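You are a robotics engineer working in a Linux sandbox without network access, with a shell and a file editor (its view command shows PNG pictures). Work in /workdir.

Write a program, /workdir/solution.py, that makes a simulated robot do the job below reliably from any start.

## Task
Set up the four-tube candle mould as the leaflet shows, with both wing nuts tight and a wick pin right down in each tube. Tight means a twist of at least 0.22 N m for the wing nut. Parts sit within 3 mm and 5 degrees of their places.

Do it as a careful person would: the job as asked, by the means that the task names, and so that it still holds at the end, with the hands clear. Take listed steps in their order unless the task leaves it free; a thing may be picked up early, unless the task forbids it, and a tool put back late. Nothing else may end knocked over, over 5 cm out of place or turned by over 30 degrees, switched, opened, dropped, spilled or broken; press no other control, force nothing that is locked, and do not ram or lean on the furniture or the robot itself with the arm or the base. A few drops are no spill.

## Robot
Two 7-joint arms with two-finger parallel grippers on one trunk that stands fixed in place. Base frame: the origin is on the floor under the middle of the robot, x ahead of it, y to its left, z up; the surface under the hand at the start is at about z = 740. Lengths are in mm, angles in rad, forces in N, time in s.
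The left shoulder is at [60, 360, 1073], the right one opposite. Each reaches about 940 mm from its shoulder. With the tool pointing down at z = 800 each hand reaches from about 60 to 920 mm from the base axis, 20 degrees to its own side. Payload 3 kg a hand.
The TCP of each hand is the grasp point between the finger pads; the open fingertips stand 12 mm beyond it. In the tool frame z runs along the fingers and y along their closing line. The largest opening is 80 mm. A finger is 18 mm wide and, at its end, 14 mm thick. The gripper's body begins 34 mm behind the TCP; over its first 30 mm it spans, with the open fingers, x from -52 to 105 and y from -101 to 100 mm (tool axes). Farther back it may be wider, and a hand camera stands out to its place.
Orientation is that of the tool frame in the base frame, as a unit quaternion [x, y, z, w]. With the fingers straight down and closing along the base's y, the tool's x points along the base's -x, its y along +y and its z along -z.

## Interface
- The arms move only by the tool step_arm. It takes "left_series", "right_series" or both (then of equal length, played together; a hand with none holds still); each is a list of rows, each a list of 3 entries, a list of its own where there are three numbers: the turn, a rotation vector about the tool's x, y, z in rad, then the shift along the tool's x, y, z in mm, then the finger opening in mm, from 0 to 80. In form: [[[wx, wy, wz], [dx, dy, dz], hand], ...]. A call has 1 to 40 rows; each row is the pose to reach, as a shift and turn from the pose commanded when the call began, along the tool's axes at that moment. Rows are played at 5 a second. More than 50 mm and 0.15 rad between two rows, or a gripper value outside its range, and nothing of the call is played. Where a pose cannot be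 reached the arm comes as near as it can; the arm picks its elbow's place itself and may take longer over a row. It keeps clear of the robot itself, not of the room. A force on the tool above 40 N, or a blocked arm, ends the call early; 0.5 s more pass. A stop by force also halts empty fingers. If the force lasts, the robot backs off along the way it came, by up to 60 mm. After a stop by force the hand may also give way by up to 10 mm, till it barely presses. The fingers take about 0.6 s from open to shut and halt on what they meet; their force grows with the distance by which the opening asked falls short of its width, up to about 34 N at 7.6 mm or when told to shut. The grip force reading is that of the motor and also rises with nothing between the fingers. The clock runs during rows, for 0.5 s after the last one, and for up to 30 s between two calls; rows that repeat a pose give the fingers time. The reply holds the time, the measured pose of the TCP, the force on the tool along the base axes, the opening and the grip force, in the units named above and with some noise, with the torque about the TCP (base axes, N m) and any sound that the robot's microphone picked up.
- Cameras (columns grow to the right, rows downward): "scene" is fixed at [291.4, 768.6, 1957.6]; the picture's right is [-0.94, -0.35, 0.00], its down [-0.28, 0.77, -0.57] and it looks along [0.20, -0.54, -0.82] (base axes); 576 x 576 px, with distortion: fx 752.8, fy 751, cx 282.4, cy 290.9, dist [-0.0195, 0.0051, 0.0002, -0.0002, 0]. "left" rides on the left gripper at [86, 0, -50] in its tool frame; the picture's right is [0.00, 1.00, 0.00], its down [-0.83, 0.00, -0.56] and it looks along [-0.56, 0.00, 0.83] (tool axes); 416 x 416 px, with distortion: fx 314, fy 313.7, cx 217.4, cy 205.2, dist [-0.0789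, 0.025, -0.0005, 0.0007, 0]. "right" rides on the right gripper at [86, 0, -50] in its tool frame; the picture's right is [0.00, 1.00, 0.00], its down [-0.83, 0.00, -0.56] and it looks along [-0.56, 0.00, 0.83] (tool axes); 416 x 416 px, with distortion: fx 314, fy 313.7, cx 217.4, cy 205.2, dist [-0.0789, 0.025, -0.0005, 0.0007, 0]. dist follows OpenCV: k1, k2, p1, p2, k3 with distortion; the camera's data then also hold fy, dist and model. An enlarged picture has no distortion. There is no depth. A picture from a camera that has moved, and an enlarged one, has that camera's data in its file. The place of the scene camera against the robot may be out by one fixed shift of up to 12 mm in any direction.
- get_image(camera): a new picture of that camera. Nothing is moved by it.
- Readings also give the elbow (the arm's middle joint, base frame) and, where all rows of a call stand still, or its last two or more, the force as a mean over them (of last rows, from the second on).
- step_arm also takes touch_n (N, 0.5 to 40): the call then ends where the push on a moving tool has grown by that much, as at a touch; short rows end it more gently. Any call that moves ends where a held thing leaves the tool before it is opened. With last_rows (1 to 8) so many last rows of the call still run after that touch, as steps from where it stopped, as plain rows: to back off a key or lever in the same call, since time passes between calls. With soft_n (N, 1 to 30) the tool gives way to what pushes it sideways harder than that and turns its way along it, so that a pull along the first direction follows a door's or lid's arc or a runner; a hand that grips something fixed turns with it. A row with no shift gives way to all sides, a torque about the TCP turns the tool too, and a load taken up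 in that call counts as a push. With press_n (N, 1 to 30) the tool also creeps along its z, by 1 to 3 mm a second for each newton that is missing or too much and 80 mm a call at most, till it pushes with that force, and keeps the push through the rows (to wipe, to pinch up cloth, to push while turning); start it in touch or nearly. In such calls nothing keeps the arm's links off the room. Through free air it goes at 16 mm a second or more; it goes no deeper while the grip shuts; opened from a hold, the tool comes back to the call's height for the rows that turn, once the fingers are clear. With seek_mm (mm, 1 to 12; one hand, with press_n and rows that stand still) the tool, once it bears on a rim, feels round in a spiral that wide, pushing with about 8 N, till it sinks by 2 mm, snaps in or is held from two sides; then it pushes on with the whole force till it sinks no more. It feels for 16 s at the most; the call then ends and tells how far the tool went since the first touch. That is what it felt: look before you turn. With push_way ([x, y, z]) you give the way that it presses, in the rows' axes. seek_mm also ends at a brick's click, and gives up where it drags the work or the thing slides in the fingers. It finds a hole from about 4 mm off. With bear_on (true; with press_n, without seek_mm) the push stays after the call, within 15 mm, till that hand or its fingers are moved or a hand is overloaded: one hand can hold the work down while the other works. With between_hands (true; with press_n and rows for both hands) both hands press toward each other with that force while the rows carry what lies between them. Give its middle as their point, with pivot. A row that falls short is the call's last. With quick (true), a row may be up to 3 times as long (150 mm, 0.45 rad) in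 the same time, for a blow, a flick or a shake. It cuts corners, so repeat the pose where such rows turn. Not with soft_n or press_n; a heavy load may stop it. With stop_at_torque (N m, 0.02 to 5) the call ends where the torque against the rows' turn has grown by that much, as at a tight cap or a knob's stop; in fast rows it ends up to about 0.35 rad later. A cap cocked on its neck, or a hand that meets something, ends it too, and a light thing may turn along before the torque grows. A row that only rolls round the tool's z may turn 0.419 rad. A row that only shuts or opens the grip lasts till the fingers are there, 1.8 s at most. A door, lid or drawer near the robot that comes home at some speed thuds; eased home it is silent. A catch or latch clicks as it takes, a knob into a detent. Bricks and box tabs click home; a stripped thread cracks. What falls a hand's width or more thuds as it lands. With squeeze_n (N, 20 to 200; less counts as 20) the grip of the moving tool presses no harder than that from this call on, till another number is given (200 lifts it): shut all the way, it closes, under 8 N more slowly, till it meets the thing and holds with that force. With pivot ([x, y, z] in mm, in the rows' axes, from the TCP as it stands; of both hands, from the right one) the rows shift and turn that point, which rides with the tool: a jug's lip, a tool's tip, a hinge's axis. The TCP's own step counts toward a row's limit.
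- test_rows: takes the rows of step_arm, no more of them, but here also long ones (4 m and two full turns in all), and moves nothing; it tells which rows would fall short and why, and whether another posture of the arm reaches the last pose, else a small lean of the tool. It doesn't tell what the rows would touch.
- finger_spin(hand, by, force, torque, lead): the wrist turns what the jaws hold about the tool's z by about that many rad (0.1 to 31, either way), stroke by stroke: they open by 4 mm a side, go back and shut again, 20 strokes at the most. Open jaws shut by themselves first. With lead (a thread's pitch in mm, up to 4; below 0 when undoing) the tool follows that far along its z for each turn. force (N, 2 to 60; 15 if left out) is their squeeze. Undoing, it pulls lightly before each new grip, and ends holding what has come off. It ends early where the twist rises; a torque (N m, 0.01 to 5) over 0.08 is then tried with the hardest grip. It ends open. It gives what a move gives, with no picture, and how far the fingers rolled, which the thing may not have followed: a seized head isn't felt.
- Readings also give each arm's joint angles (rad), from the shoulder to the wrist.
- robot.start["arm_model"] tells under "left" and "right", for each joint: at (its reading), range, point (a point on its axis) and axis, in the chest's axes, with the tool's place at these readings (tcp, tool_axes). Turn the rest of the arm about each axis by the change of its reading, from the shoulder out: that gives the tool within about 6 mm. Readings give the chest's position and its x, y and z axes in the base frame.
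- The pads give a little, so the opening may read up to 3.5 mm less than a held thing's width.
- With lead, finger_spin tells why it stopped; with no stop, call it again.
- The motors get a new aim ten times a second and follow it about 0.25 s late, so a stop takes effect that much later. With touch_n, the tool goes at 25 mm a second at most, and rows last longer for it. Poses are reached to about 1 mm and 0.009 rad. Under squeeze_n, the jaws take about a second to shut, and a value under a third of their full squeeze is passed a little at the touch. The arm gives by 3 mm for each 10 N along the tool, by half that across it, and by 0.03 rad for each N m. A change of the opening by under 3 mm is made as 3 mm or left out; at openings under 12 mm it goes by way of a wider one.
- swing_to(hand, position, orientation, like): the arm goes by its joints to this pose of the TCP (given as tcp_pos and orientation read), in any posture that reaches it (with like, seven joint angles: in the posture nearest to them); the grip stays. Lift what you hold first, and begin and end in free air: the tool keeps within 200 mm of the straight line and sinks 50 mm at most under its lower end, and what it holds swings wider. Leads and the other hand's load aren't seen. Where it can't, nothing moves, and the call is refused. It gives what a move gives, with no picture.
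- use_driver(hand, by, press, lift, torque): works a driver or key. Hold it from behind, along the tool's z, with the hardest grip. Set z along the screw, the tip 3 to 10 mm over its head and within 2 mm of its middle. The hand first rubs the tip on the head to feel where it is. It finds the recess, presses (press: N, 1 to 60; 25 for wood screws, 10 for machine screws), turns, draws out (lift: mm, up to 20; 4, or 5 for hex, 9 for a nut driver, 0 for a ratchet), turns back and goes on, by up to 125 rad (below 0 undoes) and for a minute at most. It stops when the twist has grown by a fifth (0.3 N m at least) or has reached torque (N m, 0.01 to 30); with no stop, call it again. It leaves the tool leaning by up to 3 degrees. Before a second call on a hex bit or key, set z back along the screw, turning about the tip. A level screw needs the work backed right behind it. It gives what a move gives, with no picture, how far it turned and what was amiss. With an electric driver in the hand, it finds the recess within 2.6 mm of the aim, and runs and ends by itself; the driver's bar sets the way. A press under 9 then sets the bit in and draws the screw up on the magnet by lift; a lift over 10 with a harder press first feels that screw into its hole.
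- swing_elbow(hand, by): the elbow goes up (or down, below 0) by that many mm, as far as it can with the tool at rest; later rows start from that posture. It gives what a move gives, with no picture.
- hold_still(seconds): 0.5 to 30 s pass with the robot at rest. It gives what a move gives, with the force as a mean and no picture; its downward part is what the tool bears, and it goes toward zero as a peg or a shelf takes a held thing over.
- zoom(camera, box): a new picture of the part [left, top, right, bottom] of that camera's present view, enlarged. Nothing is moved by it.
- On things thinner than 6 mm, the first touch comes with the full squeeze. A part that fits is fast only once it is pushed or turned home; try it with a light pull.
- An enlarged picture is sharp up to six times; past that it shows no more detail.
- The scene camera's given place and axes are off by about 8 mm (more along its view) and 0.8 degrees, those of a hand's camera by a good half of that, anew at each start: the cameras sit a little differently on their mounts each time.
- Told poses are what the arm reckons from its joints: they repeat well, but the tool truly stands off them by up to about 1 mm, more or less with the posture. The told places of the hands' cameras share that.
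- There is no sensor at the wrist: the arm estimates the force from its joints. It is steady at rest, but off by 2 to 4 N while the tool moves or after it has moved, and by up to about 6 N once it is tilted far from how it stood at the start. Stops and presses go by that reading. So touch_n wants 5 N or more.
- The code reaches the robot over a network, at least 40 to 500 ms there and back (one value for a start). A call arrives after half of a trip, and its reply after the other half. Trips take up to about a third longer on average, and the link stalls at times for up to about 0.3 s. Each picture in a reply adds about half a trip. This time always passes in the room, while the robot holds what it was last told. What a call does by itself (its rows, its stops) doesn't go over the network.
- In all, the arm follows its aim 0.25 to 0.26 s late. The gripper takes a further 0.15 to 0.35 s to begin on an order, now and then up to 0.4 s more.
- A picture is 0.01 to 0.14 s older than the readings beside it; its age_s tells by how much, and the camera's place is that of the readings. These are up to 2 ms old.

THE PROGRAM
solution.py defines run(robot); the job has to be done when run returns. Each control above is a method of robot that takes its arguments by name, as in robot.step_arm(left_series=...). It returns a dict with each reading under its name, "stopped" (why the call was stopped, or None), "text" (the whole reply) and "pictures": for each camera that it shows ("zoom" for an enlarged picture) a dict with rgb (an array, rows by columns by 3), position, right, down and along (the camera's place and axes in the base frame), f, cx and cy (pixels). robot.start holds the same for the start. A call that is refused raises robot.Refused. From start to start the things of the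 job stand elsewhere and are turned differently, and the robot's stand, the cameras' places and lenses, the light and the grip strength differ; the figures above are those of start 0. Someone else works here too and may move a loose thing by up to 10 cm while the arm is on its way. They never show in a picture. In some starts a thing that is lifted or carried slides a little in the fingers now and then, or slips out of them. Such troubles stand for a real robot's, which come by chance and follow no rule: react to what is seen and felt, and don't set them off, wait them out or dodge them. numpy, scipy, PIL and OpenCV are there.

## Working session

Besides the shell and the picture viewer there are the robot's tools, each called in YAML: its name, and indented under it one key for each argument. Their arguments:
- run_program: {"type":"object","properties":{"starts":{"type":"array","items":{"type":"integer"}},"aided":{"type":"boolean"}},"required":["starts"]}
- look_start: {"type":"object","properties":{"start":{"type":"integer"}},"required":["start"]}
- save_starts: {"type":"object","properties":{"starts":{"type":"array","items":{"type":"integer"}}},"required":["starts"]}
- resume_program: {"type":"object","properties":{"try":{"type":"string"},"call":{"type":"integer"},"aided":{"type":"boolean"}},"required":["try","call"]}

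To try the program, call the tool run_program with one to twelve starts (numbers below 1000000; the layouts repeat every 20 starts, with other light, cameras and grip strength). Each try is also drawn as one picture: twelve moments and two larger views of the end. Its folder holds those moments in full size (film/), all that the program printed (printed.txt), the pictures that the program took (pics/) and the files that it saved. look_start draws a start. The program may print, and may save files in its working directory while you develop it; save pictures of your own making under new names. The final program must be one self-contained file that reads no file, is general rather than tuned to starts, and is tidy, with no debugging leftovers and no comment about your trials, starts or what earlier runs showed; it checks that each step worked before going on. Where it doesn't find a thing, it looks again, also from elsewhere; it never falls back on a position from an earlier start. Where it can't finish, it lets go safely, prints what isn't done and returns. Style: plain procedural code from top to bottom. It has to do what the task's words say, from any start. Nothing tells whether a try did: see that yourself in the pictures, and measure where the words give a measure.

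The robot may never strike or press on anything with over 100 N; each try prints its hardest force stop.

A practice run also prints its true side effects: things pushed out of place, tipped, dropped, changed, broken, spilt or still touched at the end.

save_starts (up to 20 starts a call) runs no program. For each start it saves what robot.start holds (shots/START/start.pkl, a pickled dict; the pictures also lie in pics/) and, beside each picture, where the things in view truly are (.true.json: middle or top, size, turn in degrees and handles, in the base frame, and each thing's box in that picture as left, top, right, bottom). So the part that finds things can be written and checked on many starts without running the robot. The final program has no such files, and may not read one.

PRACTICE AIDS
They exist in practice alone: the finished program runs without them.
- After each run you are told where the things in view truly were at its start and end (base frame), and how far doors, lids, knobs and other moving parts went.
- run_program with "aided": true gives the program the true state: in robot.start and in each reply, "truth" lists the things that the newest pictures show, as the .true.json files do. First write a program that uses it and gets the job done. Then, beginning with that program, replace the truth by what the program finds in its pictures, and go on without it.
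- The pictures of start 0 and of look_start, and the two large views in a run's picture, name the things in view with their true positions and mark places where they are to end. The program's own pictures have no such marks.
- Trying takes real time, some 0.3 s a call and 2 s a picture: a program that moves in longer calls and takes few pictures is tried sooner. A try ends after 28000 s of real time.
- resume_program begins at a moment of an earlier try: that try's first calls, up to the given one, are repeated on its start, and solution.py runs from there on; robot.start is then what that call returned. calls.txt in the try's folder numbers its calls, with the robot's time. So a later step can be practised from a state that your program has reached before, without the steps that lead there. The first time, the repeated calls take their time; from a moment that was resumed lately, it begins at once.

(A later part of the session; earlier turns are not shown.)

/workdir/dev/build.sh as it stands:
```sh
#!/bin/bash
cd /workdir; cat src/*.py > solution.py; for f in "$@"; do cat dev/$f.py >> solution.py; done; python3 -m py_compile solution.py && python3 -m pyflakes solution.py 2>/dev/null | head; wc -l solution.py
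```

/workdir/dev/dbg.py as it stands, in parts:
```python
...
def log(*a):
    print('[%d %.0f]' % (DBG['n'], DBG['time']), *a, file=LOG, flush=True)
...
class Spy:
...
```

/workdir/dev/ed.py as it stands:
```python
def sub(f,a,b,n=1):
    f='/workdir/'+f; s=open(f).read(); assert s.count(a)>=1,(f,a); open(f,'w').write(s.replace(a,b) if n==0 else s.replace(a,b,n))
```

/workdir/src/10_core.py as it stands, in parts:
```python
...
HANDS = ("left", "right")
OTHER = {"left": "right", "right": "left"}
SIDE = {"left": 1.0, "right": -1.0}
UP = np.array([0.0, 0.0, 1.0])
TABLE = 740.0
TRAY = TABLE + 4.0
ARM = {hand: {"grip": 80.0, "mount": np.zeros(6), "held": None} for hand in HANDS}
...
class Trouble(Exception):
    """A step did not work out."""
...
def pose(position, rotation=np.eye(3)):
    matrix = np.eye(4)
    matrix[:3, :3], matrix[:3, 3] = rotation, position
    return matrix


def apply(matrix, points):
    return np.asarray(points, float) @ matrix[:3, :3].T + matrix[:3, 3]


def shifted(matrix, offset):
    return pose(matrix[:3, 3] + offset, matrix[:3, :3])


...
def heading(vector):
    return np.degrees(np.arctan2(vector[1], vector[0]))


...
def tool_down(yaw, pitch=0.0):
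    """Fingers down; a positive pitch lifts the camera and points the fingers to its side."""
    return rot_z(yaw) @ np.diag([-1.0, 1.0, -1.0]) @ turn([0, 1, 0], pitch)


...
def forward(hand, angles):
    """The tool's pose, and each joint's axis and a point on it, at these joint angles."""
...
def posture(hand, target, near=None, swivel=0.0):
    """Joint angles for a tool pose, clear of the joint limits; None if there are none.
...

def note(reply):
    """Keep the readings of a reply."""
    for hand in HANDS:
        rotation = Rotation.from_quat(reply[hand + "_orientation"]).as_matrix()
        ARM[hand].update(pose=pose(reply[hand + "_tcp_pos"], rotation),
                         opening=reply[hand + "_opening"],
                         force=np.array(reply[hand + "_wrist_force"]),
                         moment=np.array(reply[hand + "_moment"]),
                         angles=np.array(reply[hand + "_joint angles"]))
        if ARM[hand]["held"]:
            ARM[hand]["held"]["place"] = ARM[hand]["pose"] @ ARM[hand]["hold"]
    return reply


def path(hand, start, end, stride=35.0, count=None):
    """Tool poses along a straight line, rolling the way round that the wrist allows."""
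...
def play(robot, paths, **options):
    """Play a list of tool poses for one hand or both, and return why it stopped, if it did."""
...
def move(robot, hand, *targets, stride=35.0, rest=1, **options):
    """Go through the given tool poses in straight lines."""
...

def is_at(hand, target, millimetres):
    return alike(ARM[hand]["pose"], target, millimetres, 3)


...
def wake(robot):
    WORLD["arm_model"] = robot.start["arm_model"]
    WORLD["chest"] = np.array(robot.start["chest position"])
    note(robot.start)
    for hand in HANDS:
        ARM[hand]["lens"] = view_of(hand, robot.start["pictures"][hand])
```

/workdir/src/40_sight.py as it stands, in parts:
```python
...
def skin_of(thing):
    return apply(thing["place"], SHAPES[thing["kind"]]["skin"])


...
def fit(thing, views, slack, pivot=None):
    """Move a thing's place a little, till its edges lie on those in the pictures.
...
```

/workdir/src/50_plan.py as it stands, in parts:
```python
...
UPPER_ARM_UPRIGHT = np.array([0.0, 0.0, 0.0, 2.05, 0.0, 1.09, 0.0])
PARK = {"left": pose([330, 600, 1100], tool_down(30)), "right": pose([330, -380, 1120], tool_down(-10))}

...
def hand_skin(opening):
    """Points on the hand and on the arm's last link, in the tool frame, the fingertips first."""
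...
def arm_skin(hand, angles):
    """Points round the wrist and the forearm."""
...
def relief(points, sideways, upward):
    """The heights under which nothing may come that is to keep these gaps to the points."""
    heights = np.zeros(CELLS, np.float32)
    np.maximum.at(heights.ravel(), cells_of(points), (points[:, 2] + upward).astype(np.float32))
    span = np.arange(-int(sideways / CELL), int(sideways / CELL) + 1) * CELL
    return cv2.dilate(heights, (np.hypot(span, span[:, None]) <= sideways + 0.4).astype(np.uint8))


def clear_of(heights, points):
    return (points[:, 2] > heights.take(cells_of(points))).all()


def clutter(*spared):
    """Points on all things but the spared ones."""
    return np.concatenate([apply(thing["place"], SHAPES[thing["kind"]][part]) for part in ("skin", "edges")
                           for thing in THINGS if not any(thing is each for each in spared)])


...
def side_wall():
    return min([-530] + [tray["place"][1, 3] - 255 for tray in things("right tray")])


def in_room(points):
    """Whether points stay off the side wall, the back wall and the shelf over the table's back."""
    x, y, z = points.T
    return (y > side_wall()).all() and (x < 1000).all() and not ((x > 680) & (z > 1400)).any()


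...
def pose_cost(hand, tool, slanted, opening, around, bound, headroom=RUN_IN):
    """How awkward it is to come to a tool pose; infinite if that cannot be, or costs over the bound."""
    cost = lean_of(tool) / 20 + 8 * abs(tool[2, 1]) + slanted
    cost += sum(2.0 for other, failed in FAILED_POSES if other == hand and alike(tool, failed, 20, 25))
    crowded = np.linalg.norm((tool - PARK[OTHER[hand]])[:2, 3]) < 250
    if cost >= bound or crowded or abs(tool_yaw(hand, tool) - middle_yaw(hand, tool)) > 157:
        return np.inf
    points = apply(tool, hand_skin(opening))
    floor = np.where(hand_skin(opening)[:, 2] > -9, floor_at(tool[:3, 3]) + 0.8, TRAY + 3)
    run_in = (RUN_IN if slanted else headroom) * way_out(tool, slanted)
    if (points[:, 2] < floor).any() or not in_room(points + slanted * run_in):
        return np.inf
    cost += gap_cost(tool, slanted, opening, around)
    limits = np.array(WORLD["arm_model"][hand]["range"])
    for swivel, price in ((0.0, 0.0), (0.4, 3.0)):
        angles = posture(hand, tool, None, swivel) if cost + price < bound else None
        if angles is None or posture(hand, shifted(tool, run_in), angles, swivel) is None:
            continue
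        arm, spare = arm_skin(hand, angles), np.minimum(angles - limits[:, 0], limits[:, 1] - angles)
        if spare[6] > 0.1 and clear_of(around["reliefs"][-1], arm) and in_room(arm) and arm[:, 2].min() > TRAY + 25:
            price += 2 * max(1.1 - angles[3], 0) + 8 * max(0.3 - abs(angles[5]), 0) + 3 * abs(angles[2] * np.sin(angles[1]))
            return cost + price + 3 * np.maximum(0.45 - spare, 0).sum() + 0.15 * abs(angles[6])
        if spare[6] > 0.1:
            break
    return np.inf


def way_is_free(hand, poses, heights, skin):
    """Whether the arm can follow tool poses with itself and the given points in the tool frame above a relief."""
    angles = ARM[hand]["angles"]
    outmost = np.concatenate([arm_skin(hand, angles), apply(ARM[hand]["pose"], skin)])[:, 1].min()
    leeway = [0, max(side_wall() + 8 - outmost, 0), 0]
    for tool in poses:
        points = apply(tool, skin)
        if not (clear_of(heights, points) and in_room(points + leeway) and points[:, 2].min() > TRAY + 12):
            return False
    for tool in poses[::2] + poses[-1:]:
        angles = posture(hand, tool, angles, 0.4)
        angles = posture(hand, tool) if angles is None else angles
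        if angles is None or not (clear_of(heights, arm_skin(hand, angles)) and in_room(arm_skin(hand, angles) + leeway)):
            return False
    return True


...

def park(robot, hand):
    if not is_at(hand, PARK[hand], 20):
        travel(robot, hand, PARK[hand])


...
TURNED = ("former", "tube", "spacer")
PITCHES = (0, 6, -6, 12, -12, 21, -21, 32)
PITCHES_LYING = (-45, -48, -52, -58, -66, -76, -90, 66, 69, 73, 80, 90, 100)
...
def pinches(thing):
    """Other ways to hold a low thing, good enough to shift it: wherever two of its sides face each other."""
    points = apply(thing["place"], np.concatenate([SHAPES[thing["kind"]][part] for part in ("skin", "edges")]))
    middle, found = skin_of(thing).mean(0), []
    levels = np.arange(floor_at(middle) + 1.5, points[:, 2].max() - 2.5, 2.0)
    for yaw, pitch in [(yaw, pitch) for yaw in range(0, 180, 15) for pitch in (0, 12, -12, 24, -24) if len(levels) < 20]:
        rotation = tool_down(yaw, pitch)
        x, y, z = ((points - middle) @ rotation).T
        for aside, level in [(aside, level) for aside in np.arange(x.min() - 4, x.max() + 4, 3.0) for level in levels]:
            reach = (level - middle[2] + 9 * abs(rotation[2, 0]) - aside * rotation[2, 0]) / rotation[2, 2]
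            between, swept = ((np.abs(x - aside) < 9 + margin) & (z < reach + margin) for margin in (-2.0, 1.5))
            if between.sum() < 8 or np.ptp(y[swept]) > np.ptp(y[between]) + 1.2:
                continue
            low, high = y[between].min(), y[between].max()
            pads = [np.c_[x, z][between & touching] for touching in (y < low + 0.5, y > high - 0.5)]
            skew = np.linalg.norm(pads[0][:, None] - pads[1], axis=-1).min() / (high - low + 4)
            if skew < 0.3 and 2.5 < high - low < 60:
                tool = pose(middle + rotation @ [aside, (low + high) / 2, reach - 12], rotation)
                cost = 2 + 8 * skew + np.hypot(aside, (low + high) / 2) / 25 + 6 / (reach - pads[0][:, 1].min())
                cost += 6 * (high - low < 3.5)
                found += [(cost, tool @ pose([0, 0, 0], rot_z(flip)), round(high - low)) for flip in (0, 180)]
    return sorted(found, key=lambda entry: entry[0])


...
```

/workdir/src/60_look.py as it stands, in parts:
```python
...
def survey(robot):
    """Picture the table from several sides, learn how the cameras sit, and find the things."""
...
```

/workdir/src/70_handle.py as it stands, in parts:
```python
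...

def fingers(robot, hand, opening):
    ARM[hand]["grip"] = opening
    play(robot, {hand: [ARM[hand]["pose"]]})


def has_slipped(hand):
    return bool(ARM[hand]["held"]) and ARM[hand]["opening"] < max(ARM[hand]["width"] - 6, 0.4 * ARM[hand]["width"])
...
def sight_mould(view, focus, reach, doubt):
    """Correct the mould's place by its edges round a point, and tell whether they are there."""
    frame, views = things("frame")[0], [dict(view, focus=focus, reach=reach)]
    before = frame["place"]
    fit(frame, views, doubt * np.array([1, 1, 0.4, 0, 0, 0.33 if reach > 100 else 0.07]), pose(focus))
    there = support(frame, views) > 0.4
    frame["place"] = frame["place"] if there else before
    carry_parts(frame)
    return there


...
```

View /workdir/tmp/a.png

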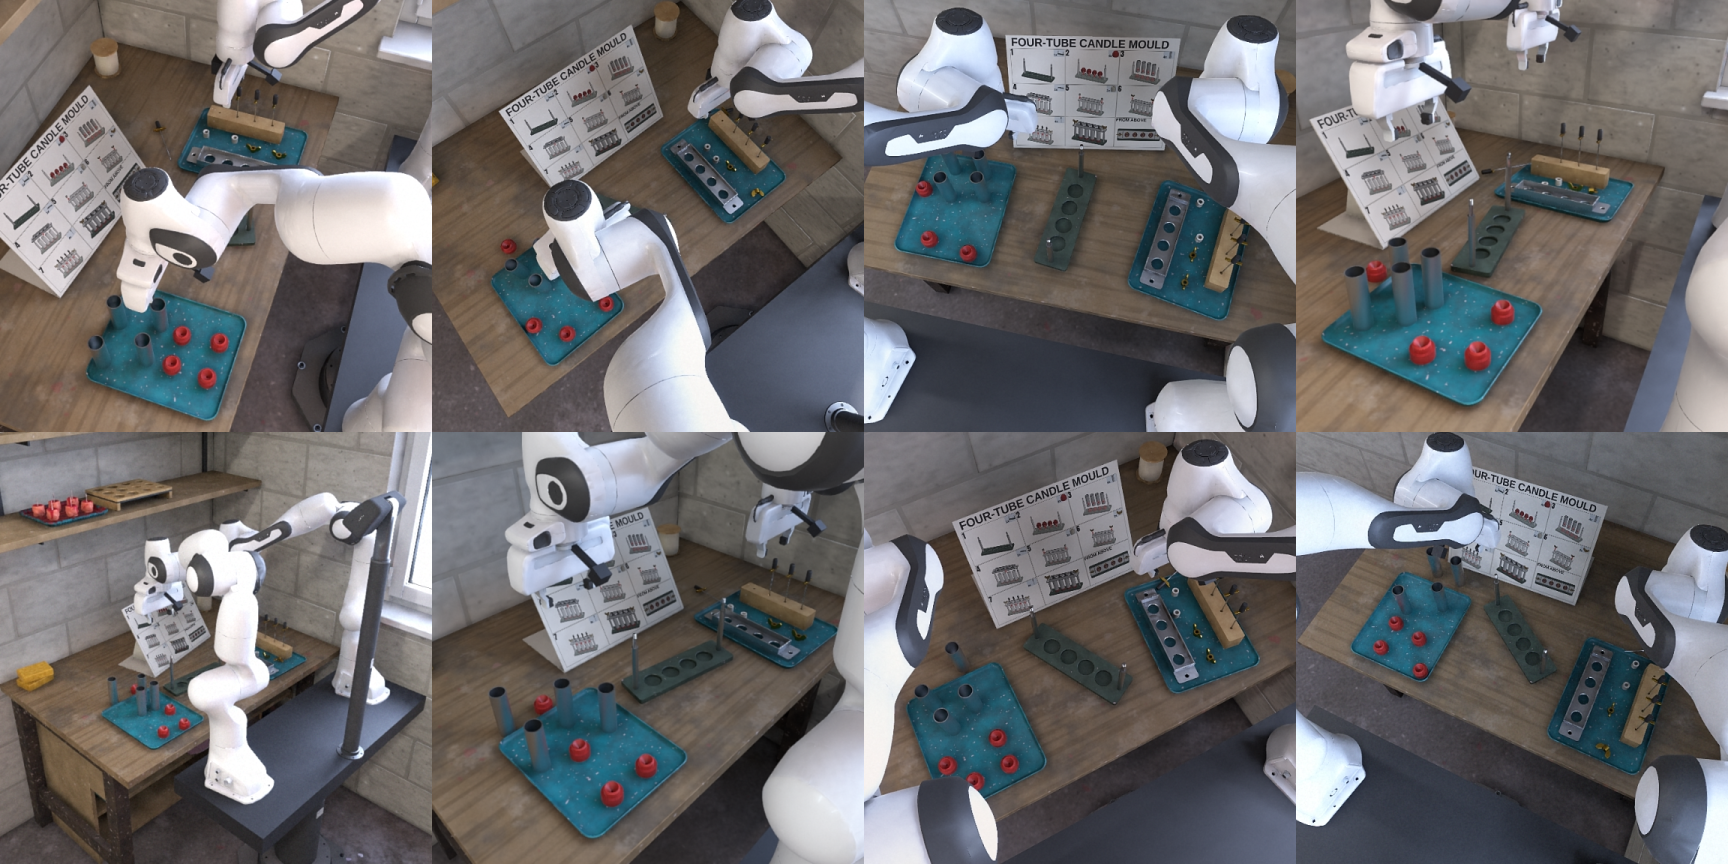

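```bash
cd /workdir; grep -B9 -A14 "GO FAILED" runs/020_start34/log.txt | grep -v "  M \|STROKE\|stop_at" | cut -c1-250 | head -64; grep -B6 -A3 "PRINT Setback" runs/020_start20/log.txt | cut -c1-200
```

```text
[37 103]   fit#6 former  [ 0.08 -0.57  0.21] [-0.17  0.19 -0.  ] sup 0.85 at [494.91  19.56 745.75]
[37 103] CHECKPOINT former 78
[37 103] TAKE former left cost 1.6 lean 12 yaw -15  open 43 [412.07 339.28 776.29] to seat
[38 113]    posture left [495.8  21.6 964.3] [-0.08  0.19  0.7   2.18  0.13  0.81  1.46] [0.61 0.15 0.   2.17 0.3  0.84 1.35]
[39 115] swing_to l {'hand': 'left'} pos [496.2  21.1 964.8] F [-0.2 -2.3 -1. ] M [ 0.26 -0.11  0.05] open 37.6 | 
[42 120]   fit#7 former  [ 0.71  0.16 -0.13] [0. 0. 0.] sup 0.91 at [410.87 339.94 743.87]
[43 124] step_arm l {'touch_n': 8.0} pos [412.6 339.7 776.3] F [ 1.  -0.9  0.9] M [0.17 0.09 0.13] open 42.6 | 
[44 126]   shut 27.4
[45 127] step_arm l {} pos [412.9 338.7 796.9] F [ 0.2 -0.5  0.2] M [0.02 0.07 0.14] open 0.0 | stopped in row 5 (left hand): the held thing left the tool; the commanded pose is now the measured one
[45 127] GO FAILED [412.78 339.43 796.61] miss [-0.24 -0.68 -0.35] [-0.05 -0.18 -0.1 ] [ 0.29  0.18 -0.21  2.72  0.    0.45 -0.17] t_elbow: [-152.0, -392.0, 1319.1] left joints allow a turn about the tool's z of: [3.665, -2.967] chest position: [-0.1
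[45 127] PRINT Setback: the left hand did not get through (stopped in row 5 (left hand): the held thing left the tool; the commanded pose is now the measured one)
[46 129] hold_still r {'seconds': 1.5} pos [ 329.4 -379.3 1117.2] F [-1.9  0.4 -0.1] M [-0.16 -0.22 -0.09] open 79.9 | 
[46 129]   let go former [411.1  339.22 764.37] F [ 0.2 -0.5  0.3]
[54 144] swing_to l {'hand': 'left'} pos [ 388.2  403.4 1070.1] F [0.8 0.6 1.6] M [-0.17  0.11  0.2 ] open 79.9 | 
[59 156] search former 1 [([411, 340, 759], 0)]
[59 156] TAKE former left cost 1.8 lean 12 yaw 15  open 43 [412.88 340.57 776.29] to seat
[60 169] swing_to l {'hand': 'left'} pos [ 372.9  283.3 1069.8] F [ 1.1  0.2 -0.4] M [-0.04  0.13  0.06] open 79.9 | 
[63 173]   fit#8 former  [ 0.45  0.38 -0.44] [0. 0. 0.] sup 0.89 at [411.42 340.43 743.56]
[64 177] step_arm l {'touch_n': 8.0} pos [413.7 340.1 776.2] F [ 1.6 -2.4 -0.3] M [0.39 0.14 0.08] open 42.9 | 
[65 179]   shut 27.4
[66 180]   width 27.4
[68 188]   fit#9 former held [-0.35 -0.2  -0.5 ] [ 0.27 -0.79  0.22] sup 0.83 at [470.49 173.76 786.75]
[68 188]   fit#10 frame  [-0.38 -0.01  0.77] [ 0.    0.   -0.01] sup 0.64 at [482.7   97.26 740.31]
[70 190]   fit#11 former held [0.08 0.1  0.47] [ 0.16  0.02 -0.4 ] sup 0.83 at [471.16 174.68 766.12]
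--
[201 535] swing_to r {'hand': 'right'} pos [ 609.8 -360.  1078.8] F [-2.   0.  -0.7] M [-0.04 -0.22 -0.09] open 16.8 | 
[202 539] swing_to r {'hand': 'right'} pos [ 609.3 -359.9 1078.1] F [-0.7 -0.6 -0.7] M [-0.02 -0.01 -0.06] open 16.8 | 
[203 545]    posture right [ 417.4 -157.1  793.4] [ 2.59 -0.48 -2.27  2.57  0.02  0.45 -2.09] [ 0.44  0.3   0.    2.52  0.74  0.6  -2.59]
[204 545]   fit#62 spacer held [-0.08 -0.81  1.08] [-0.51  0.05 -0.45] sup 0.89 at [ 421.04 -159.56  774.32]
[205 549] step_arm r {'touch_n': 7.0} pos [ 416.5 -157.8  762.9] F [-2.  -0.4  1.3] M [ 0.   -0.07 -0.03] open 16.8 | stopped in row 11 (right hand): touch
[205 549]   let go spacer [ 420.1  -160.29  743.82] F [-2.  -0.4  1.3]
[207 552]    posture right [ 416.2 -157.6  800.3] [ 2.47 -0.52 -2.18  2.58 -0.11  0.47 -1.98] [ 0.44  0.27  0.    2.53  0.74  0.61 -2.58]
[207 552] TAKE spacer right cost 2.9 lean 6 yaw 30  open 32 [ 420.6  -159.65  760.46] to seat
[208 560] step_arm r {} pos [ 435.3 -176.5  935.8] F [-2.2  1.1  0.3] M [-0.22 -0.17 -0.15] open 25.7 | the right forearm leant on something, up to 16 N stops so far: 1 stopped in row 8 (right hand): the arm was blocked; the commanded pose is now the
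[208 560] GO FAILED [ 609.46 -359.93 1078.37] miss [174.36 183.45 142.3 ] [ -23.15  -12.81 -119.75] [ 1.55 -0.33 -1.23  2.61  0.09  0.73 -1.85] ool's z of: [4.189, -2.618] the right forearm leant on something, up to 16 N chest position: [0.0, 0.3, 10
[208 560] PRINT Setback: the right hand did not get through (stopped in row 8 (right hand): the arm was blocked; the commanded pose is now the measured one)
[209 563] hold_still r {'seconds': 1.5} pos [ 435.5 -176.6  935.7] F [-2.1  1.   0.3] M [-0.22 -0.16 -0.14] open 25.7 | the right forearm leant on something, up to 6 N stops so far: 1
[209 563] TAKE spacer right cost 5.1 lean 6 yaw 0  open 32 [ 420.69 -159.99  760.46] to seat
[209 563] NO ROUTE right [ 609.46 -359.93 1078.37]
[210 570]    posture right [ 435.5 -176.6  935.7] [ 1.55 -0.33 -1.23  2.61  0.09  0.73 -1.85] [ 0.34 -0.11  0.    2.58  0.52  0.82 -2.16]
[212 576]   fit#63 spacer  [-0.7  -1.33  0.  ] [0. 0. 0.] sup 0.93 at [ 419.31 -161.33  744.  ]
[213 579] step_arm r {'touch_n': 8.0} pos [ 420.3 -161.1  760. ] F [-1.5  0.7 -0.2] M [ 0.02 -0.2   0.09] open 32.0 | stops so far: 1
[215 582]   width 17.2
[217 587] swing_to r {'hand': 'right'} pos [ 420.  -161.9  883.7] F [-1.2  1.  -2.5] M [-0.04 -0.14 -0.07] open 17.2 | stops so far: 1
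[219 591]   fit#64 spacer held [ 0.45 -0.82 -0.57] [-0.08  0.2  -1.01] sup 0.79 at [464.36 220.57 935.05]
[219 591]   fit#65 frame  [ 0.35  0.43 -0.05] [0.   0.   0.03] sup 0.71 at [484.24  97.68 739.97]
[221 594]   fit#66 spacer held [-0.25  0.28 -0.12] [-0.15 -0.05  0.13] sup 0.78 at [465.38 221.36 914.83]
[221 594]   fit#67 frame  [-0.04 -0.    0.05] [ 0.  0. -0.] sup 0.65 at [484.2   97.67 740.02]
[222 600] step_arm r {'touch_n': 7.0} pos [464.2 222.1 893.4] F [-1.2 -0.1  0.8] M [ 0.01 -0.21  0.03] open 17.2 | stops so far: 1 stopped in row 23 (right hand): touch
[180 490]   fit#61 spacer held [-1.21  0.    0.55] [ 0.27 -0.28 -0.11] sup 0.89 at [ 570.55 -208.5   776.26]
[181 494] step_arm r {'touch_n': 7.0} pos [ 579.  -216.5  765.1] F [ 3.  -1.1  2.5] M [0.07 0.06 0.05] open 16.3 | stopped in row 11 (right hand): touch
[181 494]   let go spacer [ 572.2  -209.64  743.69] F [ 3.  -1.1  2.5]
[183 497] TAKE spacer right cost 1.8 lean 0 yaw 15  open 32 [ 572.01 -209.99  758.  ] to seat
[185 504] swing_to r {'hand': 'right'} pos [ 578.8 -216.4  849.3] F [ 2.3 -1.2 -0.5] M [-0.06  0.1  -0.02] open 26.2 | 
[188 512]   fit#62 spacer  [-2.18  1.09  0.  ] [0. 0. 0.] sup 0.07 at [ 569.83 -208.9   744.  ]
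[189 514] PRINT Setback: the spacer is no longer where it was seen
[190 516] hold_still r {'seconds': 1.5} pos [ 571.9 -209.7  793.4] F [ 0.2 -0.3 -0.5] M [ 0.07 -0.26 -0.15] open 32.1 | 
[200 538] search spacer 1 [([599, -257, 752], 0)]
[200 538] TAKE spacer right cost 3.7 lean 0 yaw -75  open 32 [ 597.12 -251.88  760.5 ] to seat
--
[566 1295]   fit#166 pin held [-0.  0.  0.] [ 0.   -0.   -0.16] sup 0.56 at [ 650.1    57.77 1010.7 ]
[566 1295]   fit#167 pin held [ 0.26 -0.12  0.26] [ 0.23  0.33 -0.14] sup 0.66 at [ 649.79   57.38 1010.44]
[566 1295]   fit#168 frame  [-0.32 -0.22 -0.04] [ 0.  0. -0.] sup 0.79 at [577.77  26.32 739.36]
[567 1304] step_arm r {'touch_n': 7.0} pos [649.7  56.5 908.7] F [ 2.4 -0.8  2.5] M [ 0.15  0.02 -0.13] open 11.9 | stopped in row 37 (right hand): touch
[567 1304]   let go pin [650.27  56.48 876.24] F [ 2.4 -0.8  2.5]
[570 1308]   fit#169 pin  [-0.03 -0.62 -0.19] [ 0.08 -0.27 10.83] sup 0.71 at [649.27  56.29 876.37]
[570 1308] PRINT Setback: the pin does not sit right
[571 1311] hold_still r {'seconds': 1.5} pos [649.5  56.3 944.3] F [ 0.1 -1.2 -0.2] M [ 0.03 -0.06  0.04] open 22.0 | 
[571 1311] TAKE pin left cost 0.7 lean 0 yaw 34  open 27 [649.13  56.24 907.37] to seat
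[573 1319] swing_to l {'hand': 'left'} pos [ 330.5  599.7 1100.1] F [0.6 0.4 1.9] M [-0.19  0.07  0.03] open 22.0 | 
```

```bash
cd /workdir; export OMP_NUM_THREADS=1 OPENBLAS_NUM_THREADS=1; cp -r src tmp/src_020; cat > tmp/e.py <<'E'
import sys; sys.path.insert(0,'dev')
from ed import sub
f='src/50_plan.py'; s=open(f).read()
a=s.index('def way_is_free('); b=s.index('def park(')
s=s[:a]+'''def way_is_free(hand, stops, heights, skin):
    """Whether the arm can swing through sets of joint angles with itself and points in the tool frame above a relief."""
    outmost = np.concatenate([arm_skin(hand, ARM[hand]["angles"]), apply(ARM[hand]["pose"], skin)])[:, 1].min()
    leeway = [0, max(side_wall() + 8 - outmost, 0), 0]
    for first, last in zip(stops, stops[1:]):
        between = np.linspace(first, last, int(np.abs((last - first) * LEVERS).sum() / 12) + 2)
        tools = np.array([forward(hand, angles)[0] for angles in between])
        chord = np.linspace(tools[0, :3, 3], tools[-1, :3, 3], len(tools))
        if np.linalg.norm(tools[:, :3, 3] - chord, axis=1).max() > 160 or tools[:, 2, 3].min() < chord[:, 2].min() - 35:
            return False
        for k, tool in enumerate(tools):
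            points = apply(tool, skin) if k % 3 else np.concatenate([apply(tool, skin), arm_skin(hand, between[k])])
            if not (clear_of(heights, points) and in_room(points + leeway) and points[:, 2].min() > TRAY + 20):
                return False
    return True


def route(hand, target):
    """Tool poses, each with its joint angles, by which to swing from over the hand's place to over a pose.

    The way is as low as is safe. Its detour has the upper arm upright, where a shoulder that has wound round can be
    turned back without moving the hand.
    """
    start, held = ARM[hand]["pose"], ARM[hand]["held"]
    skin = np.concatenate([hand_skin(60)] + ([apply(np.linalg.inv(start), skin_of(held))] if held else []))
    for gap, detour in ((25, False), (25, True), (12, False), (12, True)):
        heights, ends = relief(clutter(held), gap, gap), [ARM[hand]["angles"], None]
        for level in np.arange(min(start[2, 3], target[2, 3]), 1200, 20):
            tools = [shifted(tool, max(level - tool[2, 3], 0) * UP) for tool in (start, target)]
            ends = [any_posture(hand, tool, near) for tool, near in zip(tools, ends)]
            if ends[0] is None or ends[1] is None:
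                break
            wound = np.clip(ends[0][2], -2.7, 2.7) * np.array([-1, 0, 1, 0, 0, 0, 0])
            vias = detour * ([UPPER_ARM_UPRIGHT + wound] * int(abs(wound[2]) > 0.6) + [UPPER_ARM_UPRIGHT])
            if way_is_free(hand, [ends[0], *vias, ends[1]], heights, skin):
                return [(tools[0], ends[0]), *((forward(hand, via)[0], via) for via in vias), (tools[1], ends[1])]
    return None


def go(robot, hand, *targets, stride=30.0):
    """Go through tool poses in free air, and make sure of getting there."""
    stopped = move(robot, hand, *targets, stride=stride, rest=2)
    if stopped or not is_at(hand, targets[-1], 6):
        raise Trouble("the %s hand did not get through (%s)" % (hand, stopped or "out of reach"))


def swing(robot, hand, tool, angles):
    """Go to a tool pose by the joints; if the robot will not, lead the tool along the same way."""
    try:
        reply = note(robot.swing_to(hand=hand, position=tool[:3, 3].tolist(), like=angles.tolist(),
                                    orientation=Rotation.from_matrix(tool[:3, :3]).as_quat().tolist()))
        if reply["stopped"]:
            raise Trouble("the %s arm did not get through (%s)" % (hand, reply["stopped"]))
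    except robot.Refused:
        go(robot, hand, *(forward(hand, each)[0] for each in np.linspace(ARM[hand]["angles"], angles, 9)[1:-1]), tool)


def travel(robot, hand, target, opening=None):
    """Take a hand up, over all that stands in between and down to a pose, setting its fingers on the way."""
    for _ in range(5):
        stops = route(hand, target)
        if not stops or is_at(hand, stops[0][0], 8):
            break
        go(robot, hand, stops[0][0])
        stops = None
    if not stops:
        raise Trouble("no free way for the %s hand" % hand)
    if opening not in (None, ARM[hand]["grip"]):
        fingers(robot, hand, opening)
    for tool, angles in stops[1:]:
        swing(robot, hand, tool, angles)
    go(robot, hand, target)


'''+s[b:]
open(f,'w').write(s)
sub(f,'''PARK = {"left": pose([330, 600, 1100], tool_down(30)), "right": pose([330, -380, 1120], tool_down(-10))}''',
'''# About how far the hand moves for a radian of each joint.
LEVERS = np.array([300, 400, 300, 400, 150, 200, 110])
PARK = {hand: pose([330, 350 * SIDE[hand], 1330], tool_down(0)) for hand in HANDS}''')
sub(f,'''    crowded = np.linalg.norm((tool - PARK[OTHER[hand]])[:2, 3]) < 250
    if cost >= bound or crowded or abs(''','''    if cost >= bound or abs(''')
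sub(f,'''        if angles is None or posture(hand, shifted(tool, run_in), angles, swivel) is None:
            continue
        arm, spare = arm_skin(hand, angles), np.minimum(angles - limits[:, 0], limits[:, 1] - angles)
        if spare[6] > 0.1 and clear_of(around["reliefs"][-1], arm) and in_room(arm) and arm[:, 2].min() > TRAY + 25:
            price += 2 * max(1.1 - angles[3], 0) + 8 * max(0.3 - abs(angles[5]), 0) + 3 * abs(angles[2] * np.sin(angles[1]))
            return cost + price + 3 * np.maximum(0.45 - spare, 0).sum() + 0.15 * abs(angles[6])
        if spare[6] > 0.1:
            break
    return np.inf
''','''        raised = None if angles is None else posture(hand, shifted(tool, run_in), angles, swivel)
        spare = np.zeros(7) if raised is None else np.abs(np.array([angles, raised])[..., None] - limits).min((0, 2))
        if spare[6] > 0.1:
            break
    else:
        return np.inf
    arm = arm_skin(hand, angles)
    if spare[3] < 0.09 or not (clear_of(around["reliefs"][-1], arm) and in_room(arm) and arm[:, 2].min() > TRAY + 25):
        return np.inf
    price += 2 * max(1.1 - angles[3], 0) + 8 * max(0.3 - abs(angles[5]), 0) + 3 * abs(angles[2] * np.sin(angles[1]))
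    return cost + price + 3 * np.maximum(0.45 - spare, 0).sum() + 0.15 * abs(angles[6])
''')
sub(f,'''    for yaw, pitch in [(yaw, pitch) for yaw in range(0, 180, 15) for pitch in (0, 12, -12, 24, -24) if len(levels) < 20]:''',
'''    axes = np.r_[np.eye(3), ACROSS_WINGS] if thing["kind"] == "nut" else np.eye(3)
    yaws = [heading(axis) + 90 for axis in axes @ thing["place"][:3, :3].T if abs(axis[2]) < 0.4]
    if thing["kind"] in TURNED:
        yaws = range(0, 180, 15) if abs(thing["place"][2, 2]) > 0.9 else heading(thing["place"][:3, 2]) + np.array([0, 90])
    for yaw, pitch in [(yaw, pitch) for yaw in yaws for pitch in (0, 12, -12, 24, -24) if len(levels) < 20]:''')
sub(f,'''np.ptp(y[between]) + 1.2:''','''np.ptp(y[between]) + 0.6:''')
sub(f,'''PITCHES = (0,''','''ACROSS_WINGS = np.array([[0.84, 0, -0.54], [0.84, 0, 0.54]])
PITCHES = (0,''')
sub('src/10_core.py','''def note(reply):''','''def any_posture(hand, target, near=None):
    angles = posture(hand, target, near)
    return posture(hand, target, near, 0.4) if angles is None else angles


def note(reply):''')
sub('src/70_handle.py','''def fingers(robot, hand, opening):
    ARM[hand]["grip"] = opening
    play(robot, {hand: [ARM[hand]["pose"]]})


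''','')
sub('src/10_core.py','''def is_at(hand,''','''def fingers(robot, hand, opening):
    ARM[hand]["grip"] = opening
    play(robot, {hand: [ARM[hand]["pose"]]})


def is_at(hand,''')
sub('src/70_handle.py','''    before = frame["place"]
    fit(frame,''','''    before = frame["place"]
    frame["place"] = shifted(before, (TABLE - before[2, 3]) * UP)
    fit(frame,''')
E
python3 tmp/e.py; dev/build.sh; cat dev/x_swing.py | head -30; cat > dev/x_sway.py <<'E'
def run(robot):
    robot=Spy(robot); wake(robot); survey(robot)
    h='right'
    def show(tag):
        r=DBG['last']; log('S',tag,'elbow',np.array(r['right_elbow']),ARM[h]['angles'],'ymin %.0f'%arm_skin(h,ARM[h]['angles'])[:,1].min())
    log('wall',side_wall())
    for p,yaw,pitch in (([480,-250,945],210,0),([620,-300,945],195,0),([620,-300,945],150,0),([480,-250,945],-90,0),([560,-300,945],90,-20),([560,-300,945],90,20)):
        T=pose(p,tool_down(yaw,pitch)); log('POSE',p,yaw,pitch)
        stops=route(h,shifted(T,60*UP)); log('stops',len(stops or []))
        travel(robot,h,shifted(T,60*UP),40); show('arrived')
        for k in range(2):
            move(robot,h,T,stride=4.0,touch_n=8.0); show('down')
            if arm_skin(h,ARM[h]['angles'])[:,1].min()<side_wall()+25: break
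            play(robot,{h:[ARM[h]['pose']]*10}); show('still')
            go(robot,h,shifted(T,60*UP),stride=10.0); show('up')
    park(robot,h)
E
dev/build.sh dbg x_sway
```

```text
1784 solution.py

np.set_printoptions(precision=2, suppress=True, linewidth=200)
def run(robot):
    wake(robot); h = 'right'; F = open('log.txt', 'w')
    def show(tag, r):
        note(r); q = posture(h, ARM[h]['pose']); e = [forward(h, a)[2][3] for a in (ARM[h]['angles'], q)]
        print(tag, 't %.1f' % r['time'], r['stopped'], ARM[h]['pose'][:3, 3], ARM[h]['angles'], 'nom', q[[0, 1, 2, 6]], 'elbow off', np.round(e[0] - e[1]), file=F, flush=True)
        if tag in ('elbow0', 'swing0'): print([l for l in r['text'].split('\n') if not l.startswith(('left', 'right_', 'chest'))], file=F)
    def swing(T, like):
        return robot.swing_to(hand=h, position=T[:3, 3].tolist(), orientation=Rotation.from_matrix(T[:3, :3]).as_quat().tolist(), like=[float(a) for a in like])
    cases = [(pose([524, 164, 1000], tool_down(86, 6)), [-1.71, -0.71, 2.4, 1.61, 0.65, 0.97, -1.03]),
             (pose([497, -305, 976], tool_down(0)), [0.96, -0.26, -0.85, 2.52, -0.23, 0.82, 0.3]),
             (pose([483, 36, 1000], tool_down(-19)), [1.11, 0.29, -0.36, 2.09, 0.14, 0.79, 0.98]),
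             (pose([600, -100, 1000], tool_down(30)), [1.6, 1.0, -1.7, 2.0, 1.0, 1.2, 0.3])]
    go(robot, 'left', PARK['left'])
    for k, (T, like) in enumerate(cases):
        try:
            show('swing%d' % k, swing(T, like))
            show('elbow%d' % k, robot.swing_elbow(hand=h, by=300))
            show('elbow again', robot.swing_elbow(hand=h, by=20))
            show('back', swing(T, like))
            show('nominal', swing(T, posture(h, T)))
        except robot.Refused as e: print('refused', e, file=F)
    for T in (pose([450, -330, 1000], tool_down(-80, 12)), pose([600, 150, 1000], tool_down(170, 12)), pose([450, -330, 1000], tool_down(0))):
        try: show('far', swing(T, posture(h, T)))
        except robot.Refused as e: print('refused', e, file=F)
    for T in (pose([600, 150, 1000], tool_down(170, 12)), pose([450, -330, 1000], tool_down(0)), pose([600, 50, 1000], tool_down(-50, 0)), pose([450, -330, 1000], tool_down(0))):
        go(robot, h, T); show('rows', robot.hold_still(seconds=0.5))
1895 solution.py
```

run_program:
  starts: [17]

```text
start 17: the program ran to its end; ended at 218 s after 73 calls; force stops 0; side effects: none; picture: runs/021_start17/film.png
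truly, at the start (base frame, mm): mould frame middle [529.0, -27.0, 821.0], turned 68.0 degrees; tip former middle [393.0, 325.0, 759.0], turned -90.0 degrees; mould tube middle [533.0, 325.0, 799.0], turned -90.0 degrees; wick pin middle [446.0, -403.0, 826.0], turned -90.0 degrees; tip former middle [380.0, 186.0, 759.0], turned 175.0 degrees; mould tube middle [533.0, 240.0, 799.0], turned -90.0 degrees; wick pin middle [498.0, -404.0, 826.0], turned -90.0 degrees; tip former middle [584.0, 385.0, 759.0], turned 144.0 degrees; mould tube middle [603.0, 325.0, 799.0], turned -90.0 degrees; wick pin middle [548.0, -402.0, 826.0], turned -90.0 degrees; tip former middle [470.0, 368.0, 759.0], turned 135.0 degrees; mould tube middle [677.0, 222.0, 795.0], turned -3.0 degrees; wick pin middle [717.0, -379.0, 744.0], turned -157.0 degrees; pouring trough middle [503.0, -257.0, 756.0], turned 0.0 degrees; spacer middle [537.0, -335.0, 752.0], turned -109.0 degrees; spacer middle [626.0, -352.0, 752.0], turned -53.0 degrees
truly, at the end (base frame, mm): mould frame middle [529.0, -27.0, 821.0], turned 68.0 degrees; tip former middle [393.0, 325.0, 759.0], turned -90.0 degrees; mould tube middle [533.0, 325.0, 799.0], turned -90.0 degrees; wick pin middle [446.0, -403.0, 826.0], turned -90.0 degrees; tip former middle [380.0, 186.0, 759.0], turned 175.0 degrees; mould tube middle [533.0, 240.0, 799.0], turned -90.0 degrees; wick pin middle [498.0, -404.0, 826.0], turned -90.0 degrees; tip former middle [584.0, 385.0, 759.0], turned 144.0 degrees; mould tube middle [603.0, 325.0, 799.0], turned -90.0 degrees; wick pin middle [548.0, -402.0, 826.0], turned -90.0 degrees; tip former middle [470.0, 368.0, 759.0], turned 135.0 degrees; mould tube middle [677.0, 222.0, 795.0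], turned -3.0 degrees; wick pin middle [717.0, -379.0, 744.0], turned -157.0 degrees; pouring trough middle [503.0, -257.0, 756.0], turned 0.0 degrees; spacer middle [537.0, -335.0, 752.0], turned -109.0 degrees; spacer middle [626.0, -352.0, 752.0], turned -53.0 degrees
```

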